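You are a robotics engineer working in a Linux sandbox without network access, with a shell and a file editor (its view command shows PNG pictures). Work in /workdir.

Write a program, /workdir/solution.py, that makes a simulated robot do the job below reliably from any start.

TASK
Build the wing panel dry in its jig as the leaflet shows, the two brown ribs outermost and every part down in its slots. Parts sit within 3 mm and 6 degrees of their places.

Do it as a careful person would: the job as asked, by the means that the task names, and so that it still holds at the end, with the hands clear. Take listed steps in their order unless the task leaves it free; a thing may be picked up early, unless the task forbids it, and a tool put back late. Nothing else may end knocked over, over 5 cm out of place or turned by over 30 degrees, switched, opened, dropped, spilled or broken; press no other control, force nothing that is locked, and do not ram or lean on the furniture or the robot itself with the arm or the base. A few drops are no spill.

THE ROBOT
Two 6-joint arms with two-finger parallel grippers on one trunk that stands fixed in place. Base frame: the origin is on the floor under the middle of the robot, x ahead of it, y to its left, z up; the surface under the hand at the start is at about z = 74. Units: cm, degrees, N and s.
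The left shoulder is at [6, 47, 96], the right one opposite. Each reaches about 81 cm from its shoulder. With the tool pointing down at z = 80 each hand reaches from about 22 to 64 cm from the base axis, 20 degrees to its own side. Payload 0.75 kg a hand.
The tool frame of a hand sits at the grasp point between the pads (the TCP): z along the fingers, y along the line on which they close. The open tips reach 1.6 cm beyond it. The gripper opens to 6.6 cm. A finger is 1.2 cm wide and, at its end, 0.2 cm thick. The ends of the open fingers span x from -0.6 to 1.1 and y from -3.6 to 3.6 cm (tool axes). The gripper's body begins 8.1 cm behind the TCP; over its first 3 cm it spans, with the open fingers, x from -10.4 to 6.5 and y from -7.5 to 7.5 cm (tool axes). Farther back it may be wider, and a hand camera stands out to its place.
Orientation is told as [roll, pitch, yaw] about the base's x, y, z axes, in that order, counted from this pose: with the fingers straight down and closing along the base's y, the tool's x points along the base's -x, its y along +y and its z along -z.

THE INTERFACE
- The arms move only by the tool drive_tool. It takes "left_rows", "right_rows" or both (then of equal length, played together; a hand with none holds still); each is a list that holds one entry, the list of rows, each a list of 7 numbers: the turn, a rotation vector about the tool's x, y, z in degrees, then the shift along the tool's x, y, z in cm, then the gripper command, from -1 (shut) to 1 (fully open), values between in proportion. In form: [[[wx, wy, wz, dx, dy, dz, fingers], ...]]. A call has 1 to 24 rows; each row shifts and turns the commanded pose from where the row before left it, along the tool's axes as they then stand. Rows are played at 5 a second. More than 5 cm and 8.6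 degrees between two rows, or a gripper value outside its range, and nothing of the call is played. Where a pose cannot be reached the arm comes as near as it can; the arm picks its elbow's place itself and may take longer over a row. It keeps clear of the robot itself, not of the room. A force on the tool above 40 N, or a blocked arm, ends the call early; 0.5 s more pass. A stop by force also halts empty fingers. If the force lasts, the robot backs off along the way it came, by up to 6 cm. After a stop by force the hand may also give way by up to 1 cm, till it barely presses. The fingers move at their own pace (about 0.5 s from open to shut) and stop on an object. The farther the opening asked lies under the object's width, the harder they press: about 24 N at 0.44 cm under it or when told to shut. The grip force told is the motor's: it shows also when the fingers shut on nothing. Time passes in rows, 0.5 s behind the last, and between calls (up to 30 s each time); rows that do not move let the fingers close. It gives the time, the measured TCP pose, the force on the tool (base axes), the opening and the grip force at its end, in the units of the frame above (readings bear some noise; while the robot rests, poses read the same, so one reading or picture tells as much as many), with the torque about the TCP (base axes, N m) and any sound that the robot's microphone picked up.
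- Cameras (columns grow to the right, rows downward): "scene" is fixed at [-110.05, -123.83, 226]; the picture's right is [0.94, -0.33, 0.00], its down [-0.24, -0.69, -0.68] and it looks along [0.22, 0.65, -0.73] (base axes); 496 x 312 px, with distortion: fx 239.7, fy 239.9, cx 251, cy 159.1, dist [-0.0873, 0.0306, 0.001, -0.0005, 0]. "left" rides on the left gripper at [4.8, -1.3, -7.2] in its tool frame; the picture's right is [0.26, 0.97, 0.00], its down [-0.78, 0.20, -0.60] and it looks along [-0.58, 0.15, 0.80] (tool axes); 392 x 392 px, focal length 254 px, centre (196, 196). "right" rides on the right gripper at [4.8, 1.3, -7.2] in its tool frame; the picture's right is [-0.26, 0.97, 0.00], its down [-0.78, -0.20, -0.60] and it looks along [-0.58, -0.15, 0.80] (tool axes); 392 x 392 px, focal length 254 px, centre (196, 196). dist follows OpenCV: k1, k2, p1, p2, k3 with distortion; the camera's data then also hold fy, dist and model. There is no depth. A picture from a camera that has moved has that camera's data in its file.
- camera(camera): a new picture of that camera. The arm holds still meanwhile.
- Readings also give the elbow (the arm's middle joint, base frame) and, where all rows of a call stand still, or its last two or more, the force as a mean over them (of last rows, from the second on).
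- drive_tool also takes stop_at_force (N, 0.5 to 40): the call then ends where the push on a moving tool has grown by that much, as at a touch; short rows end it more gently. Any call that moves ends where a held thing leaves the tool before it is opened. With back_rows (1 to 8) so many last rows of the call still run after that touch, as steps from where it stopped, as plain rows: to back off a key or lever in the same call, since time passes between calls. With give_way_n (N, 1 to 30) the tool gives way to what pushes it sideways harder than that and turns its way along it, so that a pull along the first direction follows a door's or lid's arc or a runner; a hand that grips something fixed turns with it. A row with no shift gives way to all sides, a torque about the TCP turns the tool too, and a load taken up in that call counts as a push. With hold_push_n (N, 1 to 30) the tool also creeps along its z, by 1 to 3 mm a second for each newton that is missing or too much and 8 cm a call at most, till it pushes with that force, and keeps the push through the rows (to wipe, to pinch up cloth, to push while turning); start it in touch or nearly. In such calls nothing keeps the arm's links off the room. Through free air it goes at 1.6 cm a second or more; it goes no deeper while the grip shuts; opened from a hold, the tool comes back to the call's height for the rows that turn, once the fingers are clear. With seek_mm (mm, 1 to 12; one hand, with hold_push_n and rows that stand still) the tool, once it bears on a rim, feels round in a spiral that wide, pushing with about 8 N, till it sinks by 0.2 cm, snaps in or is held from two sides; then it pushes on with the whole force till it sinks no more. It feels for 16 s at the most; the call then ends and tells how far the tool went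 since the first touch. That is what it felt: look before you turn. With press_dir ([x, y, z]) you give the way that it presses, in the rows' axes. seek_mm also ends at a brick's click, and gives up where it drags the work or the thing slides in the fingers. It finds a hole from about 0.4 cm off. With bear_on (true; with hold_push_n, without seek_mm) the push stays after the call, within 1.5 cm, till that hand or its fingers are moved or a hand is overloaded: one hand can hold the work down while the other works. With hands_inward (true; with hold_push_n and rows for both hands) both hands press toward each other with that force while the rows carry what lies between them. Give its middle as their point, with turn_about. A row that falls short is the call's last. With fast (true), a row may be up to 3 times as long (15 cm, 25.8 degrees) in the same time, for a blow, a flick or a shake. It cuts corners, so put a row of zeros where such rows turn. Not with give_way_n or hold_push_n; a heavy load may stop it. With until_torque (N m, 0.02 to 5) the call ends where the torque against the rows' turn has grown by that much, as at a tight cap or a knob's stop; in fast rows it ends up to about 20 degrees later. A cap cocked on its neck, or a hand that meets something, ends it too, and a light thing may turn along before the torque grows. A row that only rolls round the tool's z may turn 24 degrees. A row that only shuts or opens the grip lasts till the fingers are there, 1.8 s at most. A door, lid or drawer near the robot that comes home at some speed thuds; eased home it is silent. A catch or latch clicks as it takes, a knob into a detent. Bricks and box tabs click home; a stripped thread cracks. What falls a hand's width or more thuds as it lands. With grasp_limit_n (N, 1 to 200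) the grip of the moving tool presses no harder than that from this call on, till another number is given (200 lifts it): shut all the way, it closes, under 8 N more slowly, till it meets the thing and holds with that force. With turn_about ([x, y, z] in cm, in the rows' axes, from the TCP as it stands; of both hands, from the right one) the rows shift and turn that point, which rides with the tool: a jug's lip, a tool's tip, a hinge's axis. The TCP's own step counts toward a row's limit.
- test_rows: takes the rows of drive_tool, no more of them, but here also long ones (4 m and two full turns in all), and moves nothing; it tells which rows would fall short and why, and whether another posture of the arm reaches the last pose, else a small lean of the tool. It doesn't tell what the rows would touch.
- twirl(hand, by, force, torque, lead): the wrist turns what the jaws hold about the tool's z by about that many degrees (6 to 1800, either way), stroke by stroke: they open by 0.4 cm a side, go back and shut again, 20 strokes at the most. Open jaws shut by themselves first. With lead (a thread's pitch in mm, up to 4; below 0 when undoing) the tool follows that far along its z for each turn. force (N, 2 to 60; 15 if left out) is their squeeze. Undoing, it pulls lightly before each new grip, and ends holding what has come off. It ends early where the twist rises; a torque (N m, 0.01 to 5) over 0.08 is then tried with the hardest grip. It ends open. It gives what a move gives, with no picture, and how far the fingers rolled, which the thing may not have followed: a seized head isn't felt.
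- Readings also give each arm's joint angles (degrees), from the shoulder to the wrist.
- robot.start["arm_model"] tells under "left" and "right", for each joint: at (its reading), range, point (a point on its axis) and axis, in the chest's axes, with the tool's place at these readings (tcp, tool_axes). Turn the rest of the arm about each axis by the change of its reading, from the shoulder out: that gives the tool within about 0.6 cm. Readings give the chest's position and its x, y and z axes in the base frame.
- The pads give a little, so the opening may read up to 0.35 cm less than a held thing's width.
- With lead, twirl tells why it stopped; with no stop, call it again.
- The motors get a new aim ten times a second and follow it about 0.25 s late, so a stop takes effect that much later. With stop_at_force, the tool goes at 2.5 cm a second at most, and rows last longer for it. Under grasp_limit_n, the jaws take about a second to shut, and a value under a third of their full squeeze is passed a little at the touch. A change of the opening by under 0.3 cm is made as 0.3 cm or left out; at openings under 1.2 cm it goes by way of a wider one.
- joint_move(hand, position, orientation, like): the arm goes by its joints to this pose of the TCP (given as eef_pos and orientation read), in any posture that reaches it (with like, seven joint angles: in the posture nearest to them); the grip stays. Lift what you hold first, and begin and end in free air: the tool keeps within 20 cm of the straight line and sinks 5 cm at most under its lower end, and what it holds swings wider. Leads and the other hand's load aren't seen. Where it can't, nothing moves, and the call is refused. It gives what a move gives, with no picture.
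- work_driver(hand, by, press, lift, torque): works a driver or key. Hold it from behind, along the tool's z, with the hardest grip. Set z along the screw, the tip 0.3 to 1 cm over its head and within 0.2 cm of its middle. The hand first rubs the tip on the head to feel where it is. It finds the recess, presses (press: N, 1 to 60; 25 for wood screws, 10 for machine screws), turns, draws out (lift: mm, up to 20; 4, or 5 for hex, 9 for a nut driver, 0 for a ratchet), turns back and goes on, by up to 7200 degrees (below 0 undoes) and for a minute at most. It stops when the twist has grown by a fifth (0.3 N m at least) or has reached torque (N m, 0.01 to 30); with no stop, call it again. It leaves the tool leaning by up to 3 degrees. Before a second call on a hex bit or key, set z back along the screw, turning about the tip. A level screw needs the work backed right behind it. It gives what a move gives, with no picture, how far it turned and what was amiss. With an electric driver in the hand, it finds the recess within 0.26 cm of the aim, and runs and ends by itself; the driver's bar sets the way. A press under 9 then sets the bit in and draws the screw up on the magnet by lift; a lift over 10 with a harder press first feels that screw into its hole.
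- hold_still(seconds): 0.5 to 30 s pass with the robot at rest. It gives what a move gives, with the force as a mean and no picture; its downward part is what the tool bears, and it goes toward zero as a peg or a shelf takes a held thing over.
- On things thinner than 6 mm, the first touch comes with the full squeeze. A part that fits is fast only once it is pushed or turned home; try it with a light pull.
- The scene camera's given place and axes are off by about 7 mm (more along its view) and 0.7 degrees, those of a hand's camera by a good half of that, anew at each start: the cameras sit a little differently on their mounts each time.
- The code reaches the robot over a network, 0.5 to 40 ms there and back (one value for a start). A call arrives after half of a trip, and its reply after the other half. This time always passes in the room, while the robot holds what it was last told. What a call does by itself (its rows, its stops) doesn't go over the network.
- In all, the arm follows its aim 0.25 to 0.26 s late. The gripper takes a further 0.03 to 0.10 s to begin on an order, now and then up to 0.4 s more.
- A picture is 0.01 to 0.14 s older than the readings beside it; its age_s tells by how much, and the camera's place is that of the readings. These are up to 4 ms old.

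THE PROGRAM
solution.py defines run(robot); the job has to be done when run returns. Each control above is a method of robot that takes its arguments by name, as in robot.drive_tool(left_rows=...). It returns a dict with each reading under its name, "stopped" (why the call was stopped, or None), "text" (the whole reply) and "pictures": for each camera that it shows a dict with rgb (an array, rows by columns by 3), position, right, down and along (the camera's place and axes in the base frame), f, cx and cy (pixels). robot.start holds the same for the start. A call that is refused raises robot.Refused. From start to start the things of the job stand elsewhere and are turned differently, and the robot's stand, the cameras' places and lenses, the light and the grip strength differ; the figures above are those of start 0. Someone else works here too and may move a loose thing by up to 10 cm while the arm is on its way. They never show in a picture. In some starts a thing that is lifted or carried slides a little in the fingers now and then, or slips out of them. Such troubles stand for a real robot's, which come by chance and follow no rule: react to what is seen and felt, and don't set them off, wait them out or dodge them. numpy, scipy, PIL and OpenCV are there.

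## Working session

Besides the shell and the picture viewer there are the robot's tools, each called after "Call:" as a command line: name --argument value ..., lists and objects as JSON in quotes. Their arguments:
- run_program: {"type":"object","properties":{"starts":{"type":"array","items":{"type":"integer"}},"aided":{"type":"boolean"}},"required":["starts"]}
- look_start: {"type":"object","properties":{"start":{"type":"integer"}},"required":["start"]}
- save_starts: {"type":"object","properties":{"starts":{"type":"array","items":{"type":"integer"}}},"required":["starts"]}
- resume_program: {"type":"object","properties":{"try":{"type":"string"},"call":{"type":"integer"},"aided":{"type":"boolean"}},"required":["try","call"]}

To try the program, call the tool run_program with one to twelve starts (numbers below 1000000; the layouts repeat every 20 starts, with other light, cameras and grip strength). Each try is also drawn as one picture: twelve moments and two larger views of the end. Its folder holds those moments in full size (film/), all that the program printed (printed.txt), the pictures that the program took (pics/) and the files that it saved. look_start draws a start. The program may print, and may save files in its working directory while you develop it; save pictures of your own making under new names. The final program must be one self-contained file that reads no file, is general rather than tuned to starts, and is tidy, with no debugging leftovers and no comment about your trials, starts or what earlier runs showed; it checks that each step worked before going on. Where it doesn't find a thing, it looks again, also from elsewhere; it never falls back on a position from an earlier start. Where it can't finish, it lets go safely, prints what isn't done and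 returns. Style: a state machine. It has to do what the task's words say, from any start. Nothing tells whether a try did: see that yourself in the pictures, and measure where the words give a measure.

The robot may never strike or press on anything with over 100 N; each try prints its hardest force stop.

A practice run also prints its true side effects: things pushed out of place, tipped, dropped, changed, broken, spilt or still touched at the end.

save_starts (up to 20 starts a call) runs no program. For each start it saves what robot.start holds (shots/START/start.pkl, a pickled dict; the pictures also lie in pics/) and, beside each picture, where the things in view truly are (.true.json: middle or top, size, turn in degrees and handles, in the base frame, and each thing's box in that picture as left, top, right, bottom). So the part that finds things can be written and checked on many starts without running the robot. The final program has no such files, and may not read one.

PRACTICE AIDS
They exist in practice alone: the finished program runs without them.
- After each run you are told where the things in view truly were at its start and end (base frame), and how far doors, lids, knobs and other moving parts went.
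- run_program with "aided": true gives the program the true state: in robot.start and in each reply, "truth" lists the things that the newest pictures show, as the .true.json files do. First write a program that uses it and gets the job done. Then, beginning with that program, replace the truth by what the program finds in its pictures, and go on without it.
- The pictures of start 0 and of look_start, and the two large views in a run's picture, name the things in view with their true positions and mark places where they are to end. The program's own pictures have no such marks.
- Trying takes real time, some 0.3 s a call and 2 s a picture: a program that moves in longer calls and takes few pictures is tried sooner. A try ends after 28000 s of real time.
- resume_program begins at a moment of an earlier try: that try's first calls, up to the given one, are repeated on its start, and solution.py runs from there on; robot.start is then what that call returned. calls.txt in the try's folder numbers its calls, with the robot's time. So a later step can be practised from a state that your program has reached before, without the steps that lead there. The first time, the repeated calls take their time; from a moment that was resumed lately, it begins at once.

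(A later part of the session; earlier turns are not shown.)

```bash
cd /workdir && cat src/30_vision.py src/40_arms.py
```

```text
# ---------------------------------------------------------------- vision

SIZE, FOCAL, MIDDLE, NEAR = 392, 254.4, 195.5, 0.8
RAY = ((np.arange(SIZE) - MIDDLE) / FOCAL).astype(np.float32)
TONE_AXES = np.array([[1 / 3, 1 / 3, 1 / 3], [1.2, 0, -1.2], [-1, 2, -1]], np.float32).T
Fit = namedtuple("Fit", "pose score count covariance")


def project(points):
    return points[..., :2] / np.maximum(points[..., 2:], 1e-3) * FOCAL + MIDDLE


def tone(colours):
    """Brightness and two hues on a log scale, so that steps do not depend on the exposure."""
    return np.log(np.maximum(colours, 0) + 10) @ TONE_AXES


def shade(upness):
    return 0.47 + 0.53 * np.clip(upness, -0.3, 1)


def sample(image, pixels):
    grid = pixels.reshape(len(pixels), -1, 2).astype(np.float32)
    values = cv2.remap(image, grid, None, cv2.INTER_LINEAR, borderMode=cv2.BORDER_REPLICATE)
    return values.reshape(pixels.shape[:-1] + image.shape[2:])


def clip_near(corners):
    kept = []
    for a, b in zip(corners, np.roll(corners, -1, 0)):
        if a[2] >= NEAR:
            kept.append(a)
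        if (a[2] >= NEAR) != (b[2] >= NEAR):
            kept.append(a + (b - a) * (NEAR - a[2]) / (b[2] - a[2]))
    return np.array(kept)


def finger_mask(mount, opening, margin):
    """The pixels that the hand's own fingers may cover."""
    mask = np.zeros((SIZE, SIZE), np.uint8)
    for points in np.split(both_fingers(FINGER_POINTS, opening), 2):
        points = apply(inverse(mount), points[points[:, 2] > -5.6])
        hull = cv2.convexHull(np.round(project(points[points[:, 2] > NEAR])).astype(np.int32))
        cv2.fillPoly(mask, [hull], 1)
        cv2.polylines(mask, [hull], True, 1, 2 * margin + 1)
    return mask > 0


class Picture:
    def __init__(self, rgb, hand, joints, opening, calibration):
        self.rgb, self.intruders = np.asarray(rgb, np.float32), []
        self.hand, self.joints, self.opening, self.calibration = hand, joints, opening, calibration

    @property
    def camera(self):
        return self.calibration.camera(self.hand, self.joints)

    def hidden(self):
        margin = 5 if self.calibration.count(self.hand) > 3 else 16
        return finger_mask(self.calibration.mount(self.hand), self.opening, margin)


class Drawing:
    """What a picture would show of some shapes."""

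    def __init__(self, picture, items=()):
        self.picture, self.hidden = picture, picture.hidden()
        self.camera = picture.camera
        self.nearness = np.zeros((SIZE, SIZE), np.float32)
        self.face = np.zeros((SIZE, SIZE), np.int32)
        self.planes, self.colours = [np.zeros(3)], [np.full(3, 110, np.float32)]
        for shape, pose in items:
            self.draw(shape, pose)

    def with_shape(self, shape, pose):
        other = object.__new__(Drawing)
        other.picture, other.hidden, other.camera = self.picture, self.hidden, self.camera
        other.nearness, other.face = self.nearness.copy(), self.face.copy()
        other.planes, other.colours = list(self.planes), list(self.colours)
        other.draw(shape, pose)
        return other

    def draw(self, shape, pose):
        local = inverse(self.camera) @ pose
        vertices = apply(local, shape.vertices)
        normals = shape.normals @ local[:3, :3].T
        offsets = (normals * vertices[shape.anchors]).sum(1)
        colours = shape.colours * shade(shape.normals @ pose[2, :3])[:, None].astype(np.float32)
        for k in np.flatnonzero(offsets < -1e-6):
            corners = vertices[shape.faces[k]]
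            if corners[:, 2].min() < NEAR:
                corners = clip_near(corners)
                if len(corners) < 3:
                    continue
            pixels = project(corners)
            x0, y0 = np.maximum(np.floor(pixels.min(0)), 0).astype(int)
            x1, y1 = np.minimum(np.ceil(pixels.max(0)) + 1, SIZE).astype(int)
            if x1 <= x0 or y1 <= y0:
                continue
            cover = np.zeros((y1 - y0, x1 - x0), np.uint8)
            cv2.fillPoly(cover, [np.round((pixels - (x0, y0)) * 16).astype(np.int32)], 1, 8, 4)
            plane = (normals[k] / offsets[k]).astype(np.float32)
            nearness = np.minimum(plane[0] * RAY[x0:x1] + (plane[1] * RAY[y0:y1] + plane[2])[:, None],
                                  np.float32(1 / corners[:, 2].min()))
            window = np.s_[y0:y1, x0:x1]
            front = (cover > 0) & (nearness > self.nearness[window])
            self.nearness[window][front] = nearness[front]
            self.face[window][front] = len(self.planes)
            self.planes.append(plane)
            self.colours.append(colours[k])

    def image(self):
        return np.array(self.colours)[self.face]

    def visible_edges(self, shape, pose):
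        """Points on the shape's edges, if it were added: place, normal, the step in tone
        across them, and which of their two sides may lie in the shape's shadow."""
        points, normals = edge_points(shape, inverse(self.camera) @ pose)
        if not len(points):
            return points, normals, np.zeros((0, 3)), np.zeros((0, 2))
        drawing, pixels = self.with_shape(shape, pose), project(points)
        sides = pixels[:, None] + np.array([-1, 1])[:, None] * normals[:, None] * 1.2
        x, y = np.moveaxis(np.clip(np.round(sides).astype(int), 0, SIZE - 1), -1, 0)
        faces = drawing.face[y, x]
        own = faces >= len(self.planes)
        behind = ((np.array(drawing.planes)[faces] * points[:, None]).sum(2) - 1) * points[:, 2:]
        tones = tone(sample(cv2.GaussianBlur(drawing.image(), (0, 0), 0.7),
                            pixels[:, None] + np.array([-1.5, 1.5])[:, None] * normals[:, None]))
        steps = tones[:, 1] - tones[:, 0]
        keep = (own.any(1) & (behind < 0.06).any(1) & ~self.hidden[y, x].any(1)
                & (np.abs(pixels - MIDDLE) < MIDDLE - 4).all(1) & (norm(steps) > 0.12))
        return points[keep], normals[keep], steps[keep], ~own[keep]


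def edge_points(shape, local, step=3.5):
    """Points at even pixel steps along the creases and outlines that lie within the picture."""
    vertices = apply(local, shape.vertices)
    facing = (shape.normals @ local[:3, :3].T * vertices[shape.anchors]).sum(1) < 0
    facing = facing[shape.edge_faces].sum(1)
    a, b = vertices[shape.edges[(facing == 1) | (facing == 2) & ~shape.gentle].T]
    first, last, slope = np.zeros(len(a)), np.ones(len(a)), MIDDLE / FOCAL
    for plane in ((0, 0, 1, -NEAR), (1, 0, slope, 0), (-1, 0, slope, 0),
                  (0, 1, slope, 0), (0, -1, slope, 0)):
        at_a, at_b = a @ plane[:3] + plane[3], b @ plane[:3] + plane[3]
        crossing = at_a / np.where(at_a == at_b, 1e-9, at_a - at_b)
        first = np.where(at_a < 0, np.maximum(first, np.where(at_b < 0, 2, crossing)), first)
        last = np.where(at_b < 0, np.minimum(last, crossing), last)
    a, b = a + first[:, None] * (b - a), a + last[:, None] * (b - a)
    run = project(b) - project(a)
    length = np.where(last > first, norm(run), 0)
    counts = np.where(length > 1.8, np.maximum(1, (length - 1) // step), 0).astype(int)
    edge = np.repeat(np.arange(len(a)), counts)
    share = (np.arange(len(edge)) - (np.cumsum(counts) - counts)[edge] + 0.5) / counts[edge]
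    a, b, run = a[edge], b[edge], run[edge] / length[edge, None]
    share = share * a[:, 2] / (share * a[:, 2] + (1 - share) * b[:, 2])
    return a + share[:, None] * (b - a), run[:, ::-1] * [-1, 1]


def find_steps(rgb, pixels, normals, expected, shaded, radius):
    """Looks across each edge for its step in tone. Gives, for each pixel of the way, how alike
    the step there is, and the offsets and likenesses of the three best steps."""
    line = pixels[:, None] + np.arange(-radius - 2.5, radius + 3)[:, None] * normals[:, None]
    along = (normals[:, ::-1] * [1, -1])[:, None]
    profile = sum(sample(rgb, line + side * along) for side in (-1.2, 0, 1.2)) / 3
    tones = tone(profile)
    steps = tones[:, 4:-1] - tones[:, 1:-4]
    wanted = np.repeat(expected[:, None], steps.shape[1], 1)
    slack = 0.15 + 0.45 * shaded
    wanted[..., 0] += np.clip(steps[..., 0] - wanted[..., 0], -slack[:, 1:], slack[:, :1])
    likeness = 2 * (steps * wanted).sum(2) / ((steps ** 2 + wanted ** 2).sum(2) + 0.012)
    likeness = np.clip(likeness, 0, 1) ** 4
    slope = norm(profile[:, 2:-1] - profile[:, 1:-2] + 0.5 * (profile[:, 3:] - profile[:, :-3]))
    before, here, after = slope[:, :-2], slope[:, 1:-1], slope[:, 2:]
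    peak = (here >= before) & (here > after)
    offsets = np.arange(-radius, radius + 1) + peak * 0.5 * (before - after) / np.minimum(
        before - 2 * here + after, -1e-6)
    best = np.argsort(-likeness * peak, 1)[:, :3]
    return (likeness, np.take_along_axis(offsets, best, 1),
            np.take_along_axis(likeness * peak, best, 1))


def measure_edges(shape, pose, backdrops, radius):
    """For all visible edge points: pixels of motion per twist of the shape, and the steps found."""
    rows = []
    for backdrop in backdrops:
        points, normals, *looks = backdrop.visible_edges(shape, pose)
        if len(points):
            to_shape = inverse(pose) @ backdrop.camera
            gradient = np.c_[normals, -(normals * points[:, :2]).sum(1) / points[:, 2]]
            gradient = gradient * FOCAL / points[:, 2:] @ to_shape[:3, :3].T
            motion = np.c_[gradient, np.radians(np.cross(apply(to_shape, points), gradient))]
            rows.append((motion, *find_steps(backdrop.picture.rgb, project(points), normals,
                                             *looks, radius)))
    return [np.concatenate(column) for column in zip(*rows)]


def best_jump(motion, likeness, covariance, radius):
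    """The twist, drawn from the covariance, that brings most edges onto their steps."""
    likeness = cv2.dilate(likeness.astype(np.float32), np.ones((1, 3)))
    likeness = cv2.GaussianBlur(likeness, (9, 1), radius / 15)
    chosen = RANDOM.permutation(len(motion))[:400]
    root, best = np.linalg.cholesky(covariance), np.zeros(6)
    for scale in (0.9, 0.45, 0.2, 0.1):
        twists = np.r_[[best], best + scale * RANDOM.standard_normal((2500, 6)) @ root.T]
        moved = np.round(twists @ motion[chosen].T).astype(int)
        found = likeness[chosen, np.clip(moved + radius, 0, 2 * radius)] * (np.abs(moved) < radius)
        best = twists[found.mean(1).argmax()]
    return best


def fit(shape, guess, covariance, backdrops, radius=0):
    """Moves a shape from the guess onto the edges in the pictures. The covariance, in the
    shape's axes, says how far it may be off; with a radius (pixels) it first searches that far."""
    pose, stiffness = guess, np.linalg.inv(covariance)
    if radius:
        edges = measure_edges(shape, pose, backdrops, radius)
        if edges:
            pose = pose @ from_twist(best_jump(edges[0], edges[1], covariance, radius))
    for reach, sharpness in ((10, 3.0), (5, 1.4), (3, 0.7), (3, 0.6))[radius == 0:]:
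        edges = measure_edges(shape, pose, backdrops, reach)
        if not edges or len(edges[0]) < 8:
            return Fit(guess, 0.0, 0, covariance)
        motion, _, offsets, likeness = edges
        twist, so_far = np.zeros(6), twist_between(guess, pose)
        for width in np.geomspace(max(sharpness, reach / 3), sharpness, 6):
            weights = likeness * np.exp(-0.5 * ((offsets - (motion @ twist)[:, None]) / width) ** 2)
            total = weights.sum(1)
            trust = total / (total + 0.08) / (2 * max(width, 1) ** 2)
            aim = (weights * offsets).sum(1) / (total + 1e-9)
            information = motion.T @ (motion * trust[:, None])
            twist = np.linalg.solve(information + stiffness,
                                    motion.T @ (trust * aim) - stiffness @ so_far)
        pose = pose @ from_twist(twist)
    return Fit(pose, weights.max(1).mean(), len(motion), np.linalg.inv(information + stiffness))


def misfit(difference):
    return np.minimum(((difference / np.float32([0.3, 0.13, 0.13])) ** 2).sum(-1), 9) / 9


def true_tones(backdrop):
    """The picture's tones without the camera's cast, and how ill the backdrop explains them."""
    seen = tone(cv2.GaussianBlur(backdrop.picture.rgb, (0, 0), 0.8))
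    error = seen - tone(backdrop.image())
    usable = error[~backdrop.hidden & (backdrop.face > 0)][::23]
    trials = usable[RANDOM.integers(len(usable), size=200)]
    support = (1 - misfit(1.5 * (usable[None] - trials[:, None]))).sum(1)
    support *= np.exp(-0.5 * ((trials / [0.35, 0.2, 0.2]) ** 2).sum(1))
    cast = usable[misfit(usable - trials[support.argmax()]) < 0.3].mean(0)
    return seen - cast, misfit(error - cast)


def colour_gains(backdrop, colours, width):
    """For each colour, how much better than the backdrop it explains each pixel.
    Even areas much wider than width (pixels) count for nothing."""
    seen, unexplained = true_tones(backdrop)
    gains = []
    for colour in colours:
        gain = (unexplained - misfit(seen - tone(colour))) * ~backdrop.hidden
        wide = cv2.morphologyEx(cv2.blur(gain, (3, 3)), cv2.MORPH_OPEN, np.ones((width, width)))
        gains.append(gain - np.maximum(wide, 0))
    return np.array(gains, np.float32)


def in_sight(backdrop, points):
    """The pixels of some points, and whether they lie within the picture and behind no shape."""
    seen = apply(inverse(backdrop.camera), points).astype(np.float32)
    pixels = project(seen)
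    return pixels, ((np.abs(pixels - MIDDLE) < MIDDLE).all(-1) & (seen[..., 2] > NEAR)
                    & (sample(backdrop.nearness, pixels) * (seen[..., 2] - 0.6) < 1))


def surface_spots(shape, lying, count=120):
    """Points spread over the faces that show from above, with their normals and colours."""
    normals = shape.normals @ lying[:3, :3].T
    levels = np.round(np.clip(normals[:, 2], 0, 1) * 2) / 2
    palette, paint = np.unique(shape.colours * shade(levels)[:, None], axis=0, return_inverse=True)
    areas = shape.areas * (normals[:, 2] > -0.3)
    chance = areas * (1 + 2 * levels) / (np.bincount(paint, areas)[paint] + 1) ** 0.5
    drawn = np.searchsorted(np.cumsum(chance) / chance.sum(), (np.arange(count) + 0.5) / count)
    spots = [(point, face) for face, number in zip(*np.unique(drawn, return_counts=True))
             for point in shape.scatter(face, number)]
    faces = [face for _, face in spots]
    used, paint = np.unique(paint[faces], return_inverse=True)
    return apply(lying, [point for point, _ in spots]), normals[faces], paint, palette[used]


class GainMaps:
    """How well the pictures bear out a colour at each cell of a level plane."""

    CELL, LEVEL, SIDES = 0.33, 0.4, 8

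    def __init__(self, backdrops, palette, width, corner, cells):
        self.backdrops, self.corner, self.cells = backdrops, corner, cells
        self.gains = [colour_gains(b, palette, int(min(width * FOCAL / (b.camera[2, 3] - TABLE_Z), 301)))
                      for b in backdrops]
        self.planes, self.maps = {}, {}

    def plane(self, level):
        """For each picture: the gains at that level, and the directions toward its camera."""
        if level not in self.planes:
            x, y = np.meshgrid(*(self.corner[k] + self.CELL * np.arange(self.cells[k]) for k in (0, 1)),
                               indexing="ij")
            points = np.stack([x, y, np.full_like(x, TABLE_Z + level * self.LEVEL)], -1)
            views, cover = [], 0.7
            for backdrop, gains in zip(self.backdrops, self.gains):
                pixels, free = in_sight(backdrop, points)
                toward = backdrop.camera[:3, 3] - points
                toward *= (free / norm(toward))[..., None]
                cover += toward[..., 2] * sample(np.float32(~backdrop.hidden), pixels)
                views.append(([sample(gain, pixels) for gain in gains], toward))
            self.planes[level] = [(gains, np.float32(toward / cover[..., None]))
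                                  for gains, toward in views]
        return self.planes[level]

    def of(self, colour, height, normal):
        side = round(np.arctan2(normal[1], normal[0]) * self.SIDES / 2 / np.pi) % self.SIDES
        key = colour, round((height - TABLE_Z) / self.LEVEL), side if normal[2] < 0.5 else None
        if key not in self.maps:
            facing = [0, 0, 1] if key[2] is None else turn("z", 360 * side / self.SIDES)[:3, 0]
            self.maps[key] = sum(gains[colour] * np.maximum(toward @ np.float32(facing), 0)
                                 for gains, toward in self.plane(key[1]))
        return self.maps[key]


def search(shape, lying, backdrops, heights, area, count=6, width=9.0):
    """The likeliest poses of a shape by its colours, out of all places in the area (two corners)
    and all headings. It lies as the frame lying says, at one of the heights."""
    points, normals, paint, palette = surface_spots(shape, lying)
    reach, cell = norm(points[:, :2]).max(), GainMaps.CELL
    corner, border = np.array(area[0], float), int(reach / cell) + 2
    cells = np.ceil((area[1] - corner) / cell).astype(int)
    maps = GainMaps(backdrops, palette, width, corner - border * cell, cells + 2 * border)
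    scores, places = [], []
    for yaw in np.linspace(0, 360, 2 * int(reach * 4.5), endpoint=False):
        turned = turn("z", yaw)
        steps = np.round(apply(turned, points)[:, :2] / cell).astype(int) + border
        for height in heights:
            total = np.zeros(cells, np.float32)
            for (i, j), z, normal, colour in zip(steps, points[:, 2], apply(turned, normals), paint):
                total += maps.of(colour, height + z, normal)[i:i + cells[0], j:j + cells[1]]
            i, j = np.nonzero((total >= cv2.dilate(total, np.ones((7, 7)))) & (total > 0))
            best = np.argsort(-total[i, j])[:count]
            scores += list(total[i, j][best])
            places += [shift(*(corner + cell * np.array([i[k], j[k]])), height) @ turned @ lying
                       for k in best]
    kept = []
    for k in np.argsort(scores)[::-1]:
        ends = apply(places[k], [shape.low, shape.high])
        apart = [norm(ends - apply(other, [shape.low, shape.high])).max() for other in kept]
        if min(apart, default=9) > 1.6 and sum(distance < 4 for distance in apart) < 2:
            kept.append(places[k])
        if len(kept) == count:
            break
    return kept


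# ---------------------------------------------------------------- arms

FULL_OPENING, TIP = 6.6, 1.6


class Interrupted(Exception):
    """A move did not run to its end."""


def frame_to_reading(tool):
    angles = Rotation.from_matrix((tool @ DOWN)[:3, :3]).as_euler("xyz", degrees=True)
    return tool[:3, 3].tolist(), angles.tolist()


def reading_to_frame(position, orientation):
    tool = shift(*position)
    tool[:3, :3] = Rotation.from_euler("xyz", orientation, degrees=True).as_matrix()
    return tool @ DOWN


class Arm:
    """Moves one arm by its joints, and leads each joint by what its friction takes."""

    LEAD = np.array([[-0.27, -1.05, -0.35, -0.2, -0.15, -0.2], [0.27, 0.3, 0.35, 0.2, 0.15, 0.2]])
    STILL = np.array([0.03, 0.04, 0.06, 0.08, 0.08, 0.1])

    def __init__(self, robot, hand, calibration):
        self.robot, self.hand, self.calibration = robot, hand, calibration
        self.lead = self.LEAD.copy()
        self.opening = FULL_OPENING
        self.read(robot.start)
        self.command = self.joints

    @property
    def tool(self):
        return self.calibration.tool(self.hand, self.joints)

    def solve(self, tools):
        return self.calibration.joints(self.hand, tools)

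    def read(self, reply):
        self.joints = backward(self.hand, reading_to_frame(reply[self.hand + "_eef_pos"],
                                                           reply[self.hand + "_orientation"]))
        self.width = reply[self.hand + "_width"]

    def picture(self):
        rgb = self.robot.camera(camera=self.hand)["pictures"][self.hand]["rgb"]
        return Picture(rgb, self.hand, self.joints, self.width, self.calibration)

    def jump(self, joints):
        """Lets the robot find its own way through free air, which also fixes its commanded pose."""
        position, orientation = frame_to_reading(forward(self.hand, joints))
        self.read(self.robot.joint_move(hand=self.hand, position=position, orientation=orientation,
                                        like=np.insert(joints, 2, 0).tolist()))
        self.command = joints

    def send(self, commands, **options):
        """Plays joint commands, one a row."""
        for first in range(0, len(commands), 24):
            batch = commands[first:first + 24]
            frames = forward(self.hand, np.r_[[self.command], batch])
            grip = float(np.clip(2 * self.opening / FULL_OPENING - 1, -1, 1))
            rows = [[*step[3:], *step[:3], grip]
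                    for step in twist_between(frames[:-1], frames[1:]).tolist()]
            reply = self.robot.drive_tool(**{self.hand + "_rows": [rows]}, **options)
            self.read(reply)
            self.command = batch[-1]
            if reply["stopped"] or "out of reach" in reply["text"]:
                self.command = self.joints
                raise Interrupted(reply["stopped"] or "out of reach")

    def glide(self, goals, touching=False):
        """Goes through these joint angles, one a row. Free moves teach it the friction."""
        commands, at, way = [], self.joints, np.zeros(6, int)
        command = self.joints + self.lead.mean(0)
        for goal in goals:
            moving = np.abs(goal - at) > self.STILL
            way = np.where(moving, np.sign(goal - at), way).astype(int)
            at = np.where(moving, goal, at)
            command = np.where(way == 0, command, goal + np.where(way > 0, *self.lead[::-1]))
            commands.append(command)
        self.send(commands)
        if not touching:
            lesson = 0.7 * np.clip(goals[-1] - self.joints, -0.6, 0.6)
            self.lead = np.clip(self.lead + lesson * [way < 0, way > 0], self.LEAD - 1.2, self.LEAD + 1.2)
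            self.lead[1] = np.maximum(self.lead[1], self.lead[0])

    def follow(self, path, pace=2.6, touching=False):
        """Follows a dense joint path at up to pace cm a row, starting and ending gently."""
        frames = forward(self.hand, path)
        steps = twist_between(frames[:-1], frames[1:])
        effort = np.max([norm(steps[:, :3]), norm(steps[:, 3:]) / 2.3,
                         np.abs(np.diff(path, axis=0)).max(1) / 3], 0)
        length = np.r_[0, np.cumsum(effort + 1e-6)]
        rows = int(length[-1] / pace) + 2
        speed = np.minimum(np.minimum(np.arange(rows), np.arange(rows)[::-1]) * 0.35 + 0.3, 1)
        marks = np.cumsum(speed) * length[-1] / speed.sum()
        if speed.sum() * pace < length[-1]:
            speed = np.insert(speed, rows // 2, [1, 1])
            marks = np.cumsum(speed) * length[-1] / speed.sum()
        self.glide(np.stack([np.interp(marks, length, angles) for angles in path.T], 1), touching)

    def line(self, *tools, pace=1.2, touching=False):
        """Moves the tool in straight lines through these frames."""
        frames = [self.tool[None]]
        for tool in tools:
            start = frames[-1][-1]
            frames.append(start @ from_twist(np.linspace(0, 1, 13)[1:, None] * twist_between(start, tool)))
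        path = self.solve(np.concatenate(frames))
        if (joint_room(path) < -9).any():
            raise Interrupted("a straight move leaves the arm's reach")
        self.follow(path, pace, touching)

    def miss(self, tool, points):
        """How far points that ride with the tool lie from where they would be at that frame."""
        return apply(self.tool, points) - apply(tool, points)

    def settle(self, tool, points, tolerance, tries=4):
        """Corrects the tool until the points lie within the tolerance; twice that in height."""
        for _ in range(tries):
            if norm(self.miss(tool, points) * [1, 1, 0.5]).max() <= tolerance:
                break
            self.glide([self.solve(tool)])

    def grip(self, opening):
        """Sets the fingers, with the joints let slack."""
        slack = self.joints + self.lead.mean(0)
        self.send([slack])
        self.opening = opening
        self.send([slack] * 2)
```

```bash
cd /workdir && cat src/50_room.py src/60_bench.py
```

```text
# ---------------------------------------------------------------- free room

class Relief:
    """The height of everything on the table, for keeping clear of it."""

    CELL, CORNER, CELLS = 0.2, np.array([0.0, -100.0]), (500, 950)
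    ROBOT_FRONT, ROBOT_TOP, CLUTTER = 19.0, 96.0, 3.5

    def __init__(self, items, leaflet):
        self.exact = np.full(self.CELLS, TABLE_Z, np.float32)
        tops = []
        for shape, pose in items:
            vertices = apply(pose, shape.vertices)
            tops += [vertices[shape.faces[k]] for k in np.flatnonzero(shape.normals @ pose[2, :3] > 0.1)]
        for corners in sorted(tops, key=lambda corners: corners[:, 2].max()):
            cells = (corners[:, 1::-1] - self.CORNER[::-1]) / self.CELL
            cv2.fillPoly(self.exact, [np.round(cells * 16).astype(np.int32)],
                         float(corners[:, 2].max()), 8, 4)
        x, y = self.centres()
        local = inverse(leaflet)
        behind, across = (local[k, 0] * x + local[k, 1] * y + local[k, 3] for k in (0, 1))
        slope = SHAPES["leaflet"].high[2] / SHAPES["leaflet"].high[0]
        board = np.minimum(behind * slope, SHAPES["leaflet"].high[2]) * (np.abs(across) < 30)
        self.exact = np.maximum(self.exact, TABLE_Z + board).astype(np.float32)
        self.exact[(x < self.ROBOT_FRONT) & (np.abs(y) < 58)] = self.ROBOT_TOP
        self.near, self.wide = self.grown(0.2), self.grown(0.8)
        self.roomy = np.maximum(self.grown(1.6), TABLE_Z + self.CLUTTER)

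    @classmethod
    def centres(cls):
        return (cls.CORNER[0] + cls.CELL * np.arange(cls.CELLS[0])[:, None],
                cls.CORNER[1] + cls.CELL * np.arange(cls.CELLS[1]))

    def grown(self, radius):
        size = 2 * round(radius / self.CELL) + 1
        return cv2.dilate(self.exact, cv2.getStructuringElement(cv2.MORPH_ELLIPSE, (size, size)))

    def under(self, heights, points):
        cells = np.round((points[..., :2] - self.CORNER) / self.CELL).astype(int)
        return heights[np.clip(cells[..., 0], 0, self.CELLS[0] - 1),
                       np.clip(cells[..., 1], 0, self.CELLS[1] - 1)]

    def gap(self, heights, frames, points):
        points = apply(frames, points)
        return (points[..., 2] - self.under(heights, points)).min(-1)

    def grasp_gaps(self, tools, openings):
        """The room under a hand at work: as it is, and were its fingers a little off."""
        fingers = both_fingers(FINGER_POINTS, openings)
        body = self.gap(self.wide, tools, BODY_POINTS) - 0.5
        return np.minimum(body, [self.gap(heights, tools, fingers) for heights in (self.exact, self.near)])

    def travel_gap(self, tools, points):
        return self.gap(self.roomy, tools, points)


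def hand_points(opening):
    return np.r_[both_fingers(FINGER_POINTS[::4], opening), BODY_POINTS]


def arm_points(arm, joints):
    """Points on the hand and along the forearm."""
    tool = arm.calibration.tool(arm.hand, joints)
    elbow = apply(shoulder(arm.hand) @ turn("z", -SIDE[arm.hand] * joints[0])
                  @ turn("y", joints[1] + ELBOW_OFFSET), [0, 0, UPPER_ARM])
    return np.r_[apply(tool, hand_points(arm.opening)),
                 np.linspace(apply(tool, [0, 0, -WRIST_TO_TCP]), elbow, 10)]


def distance_to(obstacle, tools, points):
    """The least distance from points that ride with each tool frame to the obstacle's points."""
    return cKDTree(obstacle).query(apply(tools, points), distance_upper_bound=20)[0].min(-1)


def route(arm, start, goal, relief, points, obstacle):
    """A dense joint path that keeps the points, which ride with the tool, clear of everything."""
    share = np.linspace(0, 1, 41)
    direct = arm.calibration.tool(arm.hand, start + share[:, None] * (goal - start))
    wrists = apply(direct, [0, 0, -WRIST_TO_TCP])
    inward = (shoulder(arm.hand)[:3, 3] - wrists) * [1, 1, 0]
    inward /= norm(inward)[:, None]
    attitudes = [direct]
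    swing = heading(direct[-1]) - heading(direct[0])
    for angle in (swing, swing - 360 * np.sign(swing)):
        rest = twist_between(direct[0], turn("z", -angle) @ direct[-1]) * [0, 0, 0, 1, 1, 1]
        attitudes.append(turn("z", share * angle) @ direct[0] @ from_twist(share[:, None] * rest))
    bump = np.sin(np.pi * share)[:, None] ** 0.6
    room = min(0, joint_room(start), joint_room(goal)) - 2
    ends = relief.travel_gap(direct[[0, -1]], points) - 0.1
    needed = np.minimum(np.minimum(ends[0] + 8 * share, ends[1] + 8 * (1 - share)), 1.5)
    apart = min(5, distance_to(obstacle, direct[[0, -1]], points).min() - 0.5)
    for lift, pull in ((0, 0), (3, 0), (3, 4), (7, 2), (7, 9), (13, 5), (13, 14), (22, 14), (7, -7)):
        for attitude in attitudes[::-1]:
            tools = attitude.copy()
            tools[:, :3, 3] = wrists + bump * (lift * np.array([0, 0, 1]) + pull * inward)
            tools = tools @ shift(z=WRIST_TO_TCP)
            path = arm.solve(tools)
            if (joint_room(path).min() > room and np.abs(np.diff(path, axis=0)).max() < 15
                    and (relief.travel_gap(tools, points) > needed).all()
                    and distance_to(obstacle, tools, points).min() > apart):
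                return path
    return None


def viewpoints(arm, points, distances, relief, obstacle, count=4000):
    """Random joint angles that aim the hand's camera at the points, and how well each shows
    each point: not at all, or the better the nearer and steeper."""
    uniform = RANDOM.uniform
    mount = arm.calibration.mount(arm.hand)
    tools = (turn("z", uniform(-180, 180, count)) @ turn("y", 55 * uniform(0, 1, count) ** 0.6)
             @ turn("z", uniform(-180, 180, count)) @ DOWN)
    ray = np.c_[uniform(-0.2, 0.2, count), uniform(-0.5, 0.1, count), np.ones(count)]
    aim = apply(mount, ray * (uniform(*distances, count) / norm(ray))[:, None])
    share = uniform(0, 1, (count, 1)) ** 0.5
    targets = share * RANDOM.choice(points, count) + (1 - share) * points.mean(0)
    tools[:, :3, 3] = targets - np.einsum("nij,nj->ni", tools[:, :3, :3], aim)
    joints = arm.solve(tools)
    usable = (joint_room(joints) > 4) & (np.abs(joints[:, 3]) < 80)
    usable[usable] = relief.travel_gap(tools[usable], hand_points(FULL_OPENING)) > 1.5
    usable[usable] = distance_to(obstacle, tools[usable], hand_points(FULL_OPENING)) > 7
    cameras = tools[usable] @ mount
    seen = apply(inverse(cameras), points)
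    pixels = np.round(project(seen)).astype(int)
    x, y = np.moveaxis(np.clip(pixels, 0, SIZE - 1), -1, 0)
    shown = (np.abs(pixels - MIDDLE) < MIDDLE - 10).all(-1) & ~finger_mask(mount, FULL_OPENING, 8)[y, x]
    rays = (cameras[:, None, :3, 3] - points) / norm(seen)[..., None]
    sight = points[:, None] + rays[:, :, None] * np.arange(2.5, 20, 3)[:, None]
    shown &= cKDTree(obstacle).query(sight, distance_upper_bound=2)[0].min(-1) > 1.9
    steepness = (cameras[:, 2, 3:] - points[:, 2]) / norm(seen)
    return joints[usable], (shown * np.minimum(1, steepness / 0.75) ** 2
                            * np.minimum(1, np.mean(distances) / norm(seen)) ** 2)




# ---------------------------------------------------------------- the bench

KIT = {"spar holder": 1, "rib holder": 1, "strip holder": 1, "trailing edge": 1, "leading edge": 1,
       "main spar": 1, "rear spar": 1, "carbon tube": 1, "stringer": 1, "foam rib": 5,
       "end rib": 2, "servo mount": 2}
SLOTS = {"spar holder": [(("main spar", "rear spar"), shift(2, 0, 0.58)),
                         (("rear spar", "main spar"), shift(-2, 0, 0.58))],
         "rib holder": [(("foam rib", "end rib"), shift(0, 3.5 * k, 0.58)) for k in range(-3, 4)],
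         "strip holder": [(("carbon tube",), shift(8.2, 0, 1.4)), (("stringer",), shift(4.2, 0, 1.4)),
                          (("leading edge",), shift(-0.55, 0, 1.4)),
                          (("trailing edge",), shift(-6.8, 0, 1.4))]}
HALF_TURN = turn("z", 180)
SURE = 0.3


class Thing:
    def __init__(self, kind, pose):
        self.kind, self.shape, self.pose = kind, SHAPES[kind], pose
        self.length = norm(self.shape.high - self.shape.low)
        self.seat, self.examined = None, self.length < 20

    @property
    def middle(self):
        return apply(self.pose, self.shape.centre)


def filled(holder):
    """A holder as one shape with the parts that it is made for."""
    shape = Shape().include(SHAPES[holder], np.eye(4))
    for kinds, slot in SLOTS[holder]:
        if kinds[0] != "trailing edge":
            shape.include(SHAPES[kinds[0]], slot)
    return shape.finish()


def showing(backdrops, shape, pose, count=3):
    """The backdrops that show the most of a shape."""
    points = apply(pose, shape.outline(2.0))

    def worth(backdrop):
        seen = apply(inverse(backdrop.camera), points)
        x, y = np.round(project(seen)).astype(int).T
        inside = (x >= 0) & (x < SIZE) & (y >= 0) & (y < SIZE)
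        return (~backdrop.hidden[y[inside], x[inside]] / norm(seen[inside])).sum()

    return [b for b in sorted(backdrops, key=worth, reverse=True)[:count] if worth(b) > 0]


def strength(result):
    return (result.score - 0.2) * result.count ** 0.5


def is_sure(result):
    return result.score > SURE and result.count > 30


def best_fit(shape, guesses, doubt, backdrops, radius):
    results = [fit(shape, guess, doubt, showing(backdrops, shape, guess), radius) for guess in guesses]
    return max(results, key=strength, default=Fit(None, 0, 0, None))


class Bench:
    """What is known of the things on the table."""

    LEAFLET_X = 11.0

    def __init__(self, calibration):
        self.calibration, self.things = calibration, []
        self.bare = np.zeros(Relief.CELLS, np.float32)

    def area(self):
        """The part of the table, around the jig, where the kit may be."""
        x, y = self.calibration.jig()[:2, 3]
        return np.array([(24, y - 54), (x + 18, y + 52)])

    def items(self, *left_out):
        items = [(SHAPES["jig"], self.calibration.jig())] if self.calibration.sightings else []
        return items + [(thing.shape, thing.pose) for thing in self.things if thing not in left_out]

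    def relief(self, *left_out):
        jig = self.calibration.jig() if self.calibration.sightings else shift(50, -8, TABLE_Z)
        return Relief(self.items(*left_out), jig @ shift(self.LEAFLET_X))

    def backdrops(self, pictures, *left_out):
        items = [TABLE] + self.items(*left_out)
        return [Drawing(picture, items + picture.intruders) for picture in pictures]

    def missing(self, kind):
        return KIT[kind] - sum(thing.kind == kind for thing in self.things)

    def free_slots(self, part):
        """The poses, either way round, that a part would have in its empty places in the holders."""
        poses = [holder.pose @ slot for holder in self.things
                 for kinds, slot in SLOTS.get(holder.kind, ()) if part.kind == kinds[0]]
        poses = [pose for pose in poses if all(norm(thing.middle - apply(pose, part.shape.centre)) > 2.5
                                               for thing in self.things
                                               if thing is not part and thing.kind not in SLOTS)]
        return np.reshape([(pose, pose @ HALF_TURN) for pose in poses], (-1, 4, 4))

    def find_jig(self, picture):
        """Searches one picture for the jig, with a camera that is still off by some degrees."""
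        shape, backdrops, doubt = SHAPES["jig"], self.backdrops([picture]), spread(1.5, 1.5, 1, 3, 3, 3)
        guesses = search(shape, np.eye(4), backdrops, [TABLE_Z], ((38, -40), (68, 30)), 16, 36)
        best = best_fit(shape, [g for g in guesses if abs(heading(g)) < 45][:6], doubt, backdrops, 30)
        if best.count:
            best = best_fit(shape, best.pose @ shift(y=np.arange(-10, 11, 5)), doubt, backdrops, 20)
        if best.score < SURE or best.count < 200:
            return False
        self.calibration.guess_jig(best.pose)
        self.calibration.learn(picture.hand, picture.joints, inverse(picture.camera) @ best.pose,
                               best.covariance)
        return True

    def learn_from(self, picture):
        """Improves the calibration by the jig in a picture; tells whether that showed it."""
        calibration = self.calibration
        backdrops = [Drawing(picture, [TABLE] + self.items()[1:] + picture.intruders)]
        doubt = calibration.doubt(picture.hand, picture.joints)
        radius = 40 if calibration.count(picture.hand) < 3 else 16
        best = Fit(None, 0, 0, None)
        for widening in (1, 2, 4)[:3 if radius == 40 else 1]:
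            best = max(best, fit(SHAPES["jig"], calibration.jig(), doubt * widening + spread(*[0.2] * 6),
                                 backdrops, radius), key=strength)
            if best.score > 0.5:
                break
        if best.score < SURE or best.count < 150:
            return False
        best = fit(SHAPES["jig"], best.pose, spread(2, 2, 2, 5, 5, 5), backdrops)
        calibration.learn(picture.hand, picture.joints, inverse(picture.camera) @ best.pose,
                          best.covariance)
        return True

    def review(self, pictures, area):
        """Checks the loose things against new pictures, and searches the area for missing ones."""
        for thing in [thing for thing in self.things if thing.seat is None]:
            result = best_fit(thing.shape, [thing.pose], spread(0.2, 0.2, 0.1, 0.5, 0.5, 0.5),
                              self.backdrops(pictures, thing), 0)
            if result.count > 60 and result.score < SURE:
                self.things.remove(thing)
        for kind in KIT:
            find = self.find_holder if kind in SLOTS else self.find_part
            while self.missing(kind) and find(kind, pictures, area):
                pass
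        self.map_bare_table(pictures)

    def add(self, kind, result):
        """Takes a match as a new thing, if it is a sure one and no other thing is in its place."""
        thing = Thing(kind, result.pose)
        if not is_sure(result) or any(norm(other.middle - thing.middle) < 1.0 for other in self.things
                                      if (other.kind in SLOTS) == (kind in SLOTS)):
            return None
        self.things.append(thing)
        return thing

    def find_holder(self, kind, pictures, area):
        backdrops, doubt = self.backdrops(pictures), spread(0.4, 0.6, 0.05, 0.1, 0.1, 2)
        for shape in (filled(kind), SHAPES[kind]):
            guesses = search(shape, np.eye(4), backdrops, [TABLE_Z], area, 4)
            result = best_fit(shape, guesses, doubt, backdrops, 12)
            if result.score < 0.7 * SURE:
                continue
            pitch = 5 if kind == "spar holder" else 3.5
            result = best_fit(shape, result.pose @ shift(y=[-pitch, 0, pitch]), doubt, backdrops, 8)
            holder = Thing(kind, result.pose)
            self.things.append(holder)
            parts = self.find_in_slots(holder, pictures)
            self.things.remove(holder)
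            result = best_fit(holder.shape, [holder.pose], doubt / 9, self.backdrops(pictures), 0)
            if self.add(kind, result._replace(score=result.score + 0.05 * len(parts))):
                return True
        return False

    def find_in_slots(self, holder, pictures):
        """Finds out which part, if any, stands in each place where a holder is meant to have one."""
        slots = [(kinds, Thing(kinds[0], holder.pose @ slot)) for kinds, slot in SLOTS[holder.kind]]
        slots = [(kinds, stand_in) for kinds, stand_in in slots
                 if all(norm(thing.middle - stand_in.middle) > 1 for thing in self.things
                        if thing is not holder)]
        self.things += [stand_in for _, stand_in in slots]
        doubt, parts = spread(0.1, 0.1, 0.05, 0.3, 0.3, 0.3), []
        for kinds, stand_in in slots:
            self.things.remove(stand_in)
            backdrops = showing(self.backdrops(pictures), stand_in.shape, stand_in.pose)
            guesses = [stand_in.pose, stand_in.pose @ HALF_TURN]
            results = {kind: best_fit(SHAPES[kind], guesses, doubt, backdrops, 0) for kind in kinds}
            kind = max(kinds, key=lambda kind: strength(results[kind]))
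            if results[kind].count and sum(part.kind == kind for part in parts) < KIT[kind]:
                parts += filter(None, [self.add(kind, results[kind])])
        return parts

    def match(self, kind, backdrops, area, hints=()):
        """The best match of a part within an area, whichever way round it stands."""
        shape = SHAPES[kind]
        doubt = spread(0.4, 0.8, 0.4, 2, 8, 60 / norm(shape.high - shape.low))
        guesses = search(shape, np.eye(4), backdrops, TABLE_Z + np.array([0, 0.6, 1.4]), area, 6, 6.0)
        result = best_fit(shape, [*hints, *guesses], doubt, backdrops, 12)
        if not result.count:
            return result
        unrolled = result.pose @ turn("y", np.degrees(np.arcsin(result.pose[2, 0])))
        results = [best_fit(shape, [guess], doubt, backdrops, 12)
                   for guess in (unrolled, unrolled @ HALF_TURN)]
        return max([result, *results],
                   key=lambda result: strength(result) * result.pose[2, 2] ** 4 if result.count else 0)

    def find_part(self, kind, pictures, area):
        result = self.match(kind, self.backdrops(pictures), area)
        return result.count and self.add(kind, result)

    def map_bare_table(self, pictures):
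        """Marks where the pictures show nothing but the table top."""
        x, y = Relief.centres()
        points = np.stack(np.broadcast_arrays(x, y, TABLE_Z), -1)
        votes = np.zeros(Relief.CELLS, np.float32)
        for backdrop in self.backdrops(pictures):
            pixels, free = in_sight(backdrop, points)
            vote = np.float32(0.5 - true_tones(backdrop)[1]) * ~backdrop.hidden * (backdrop.face == 1)
            votes += free * sample(vote, pixels)
        self.bare = np.where(votes == 0, self.bare, votes)
```

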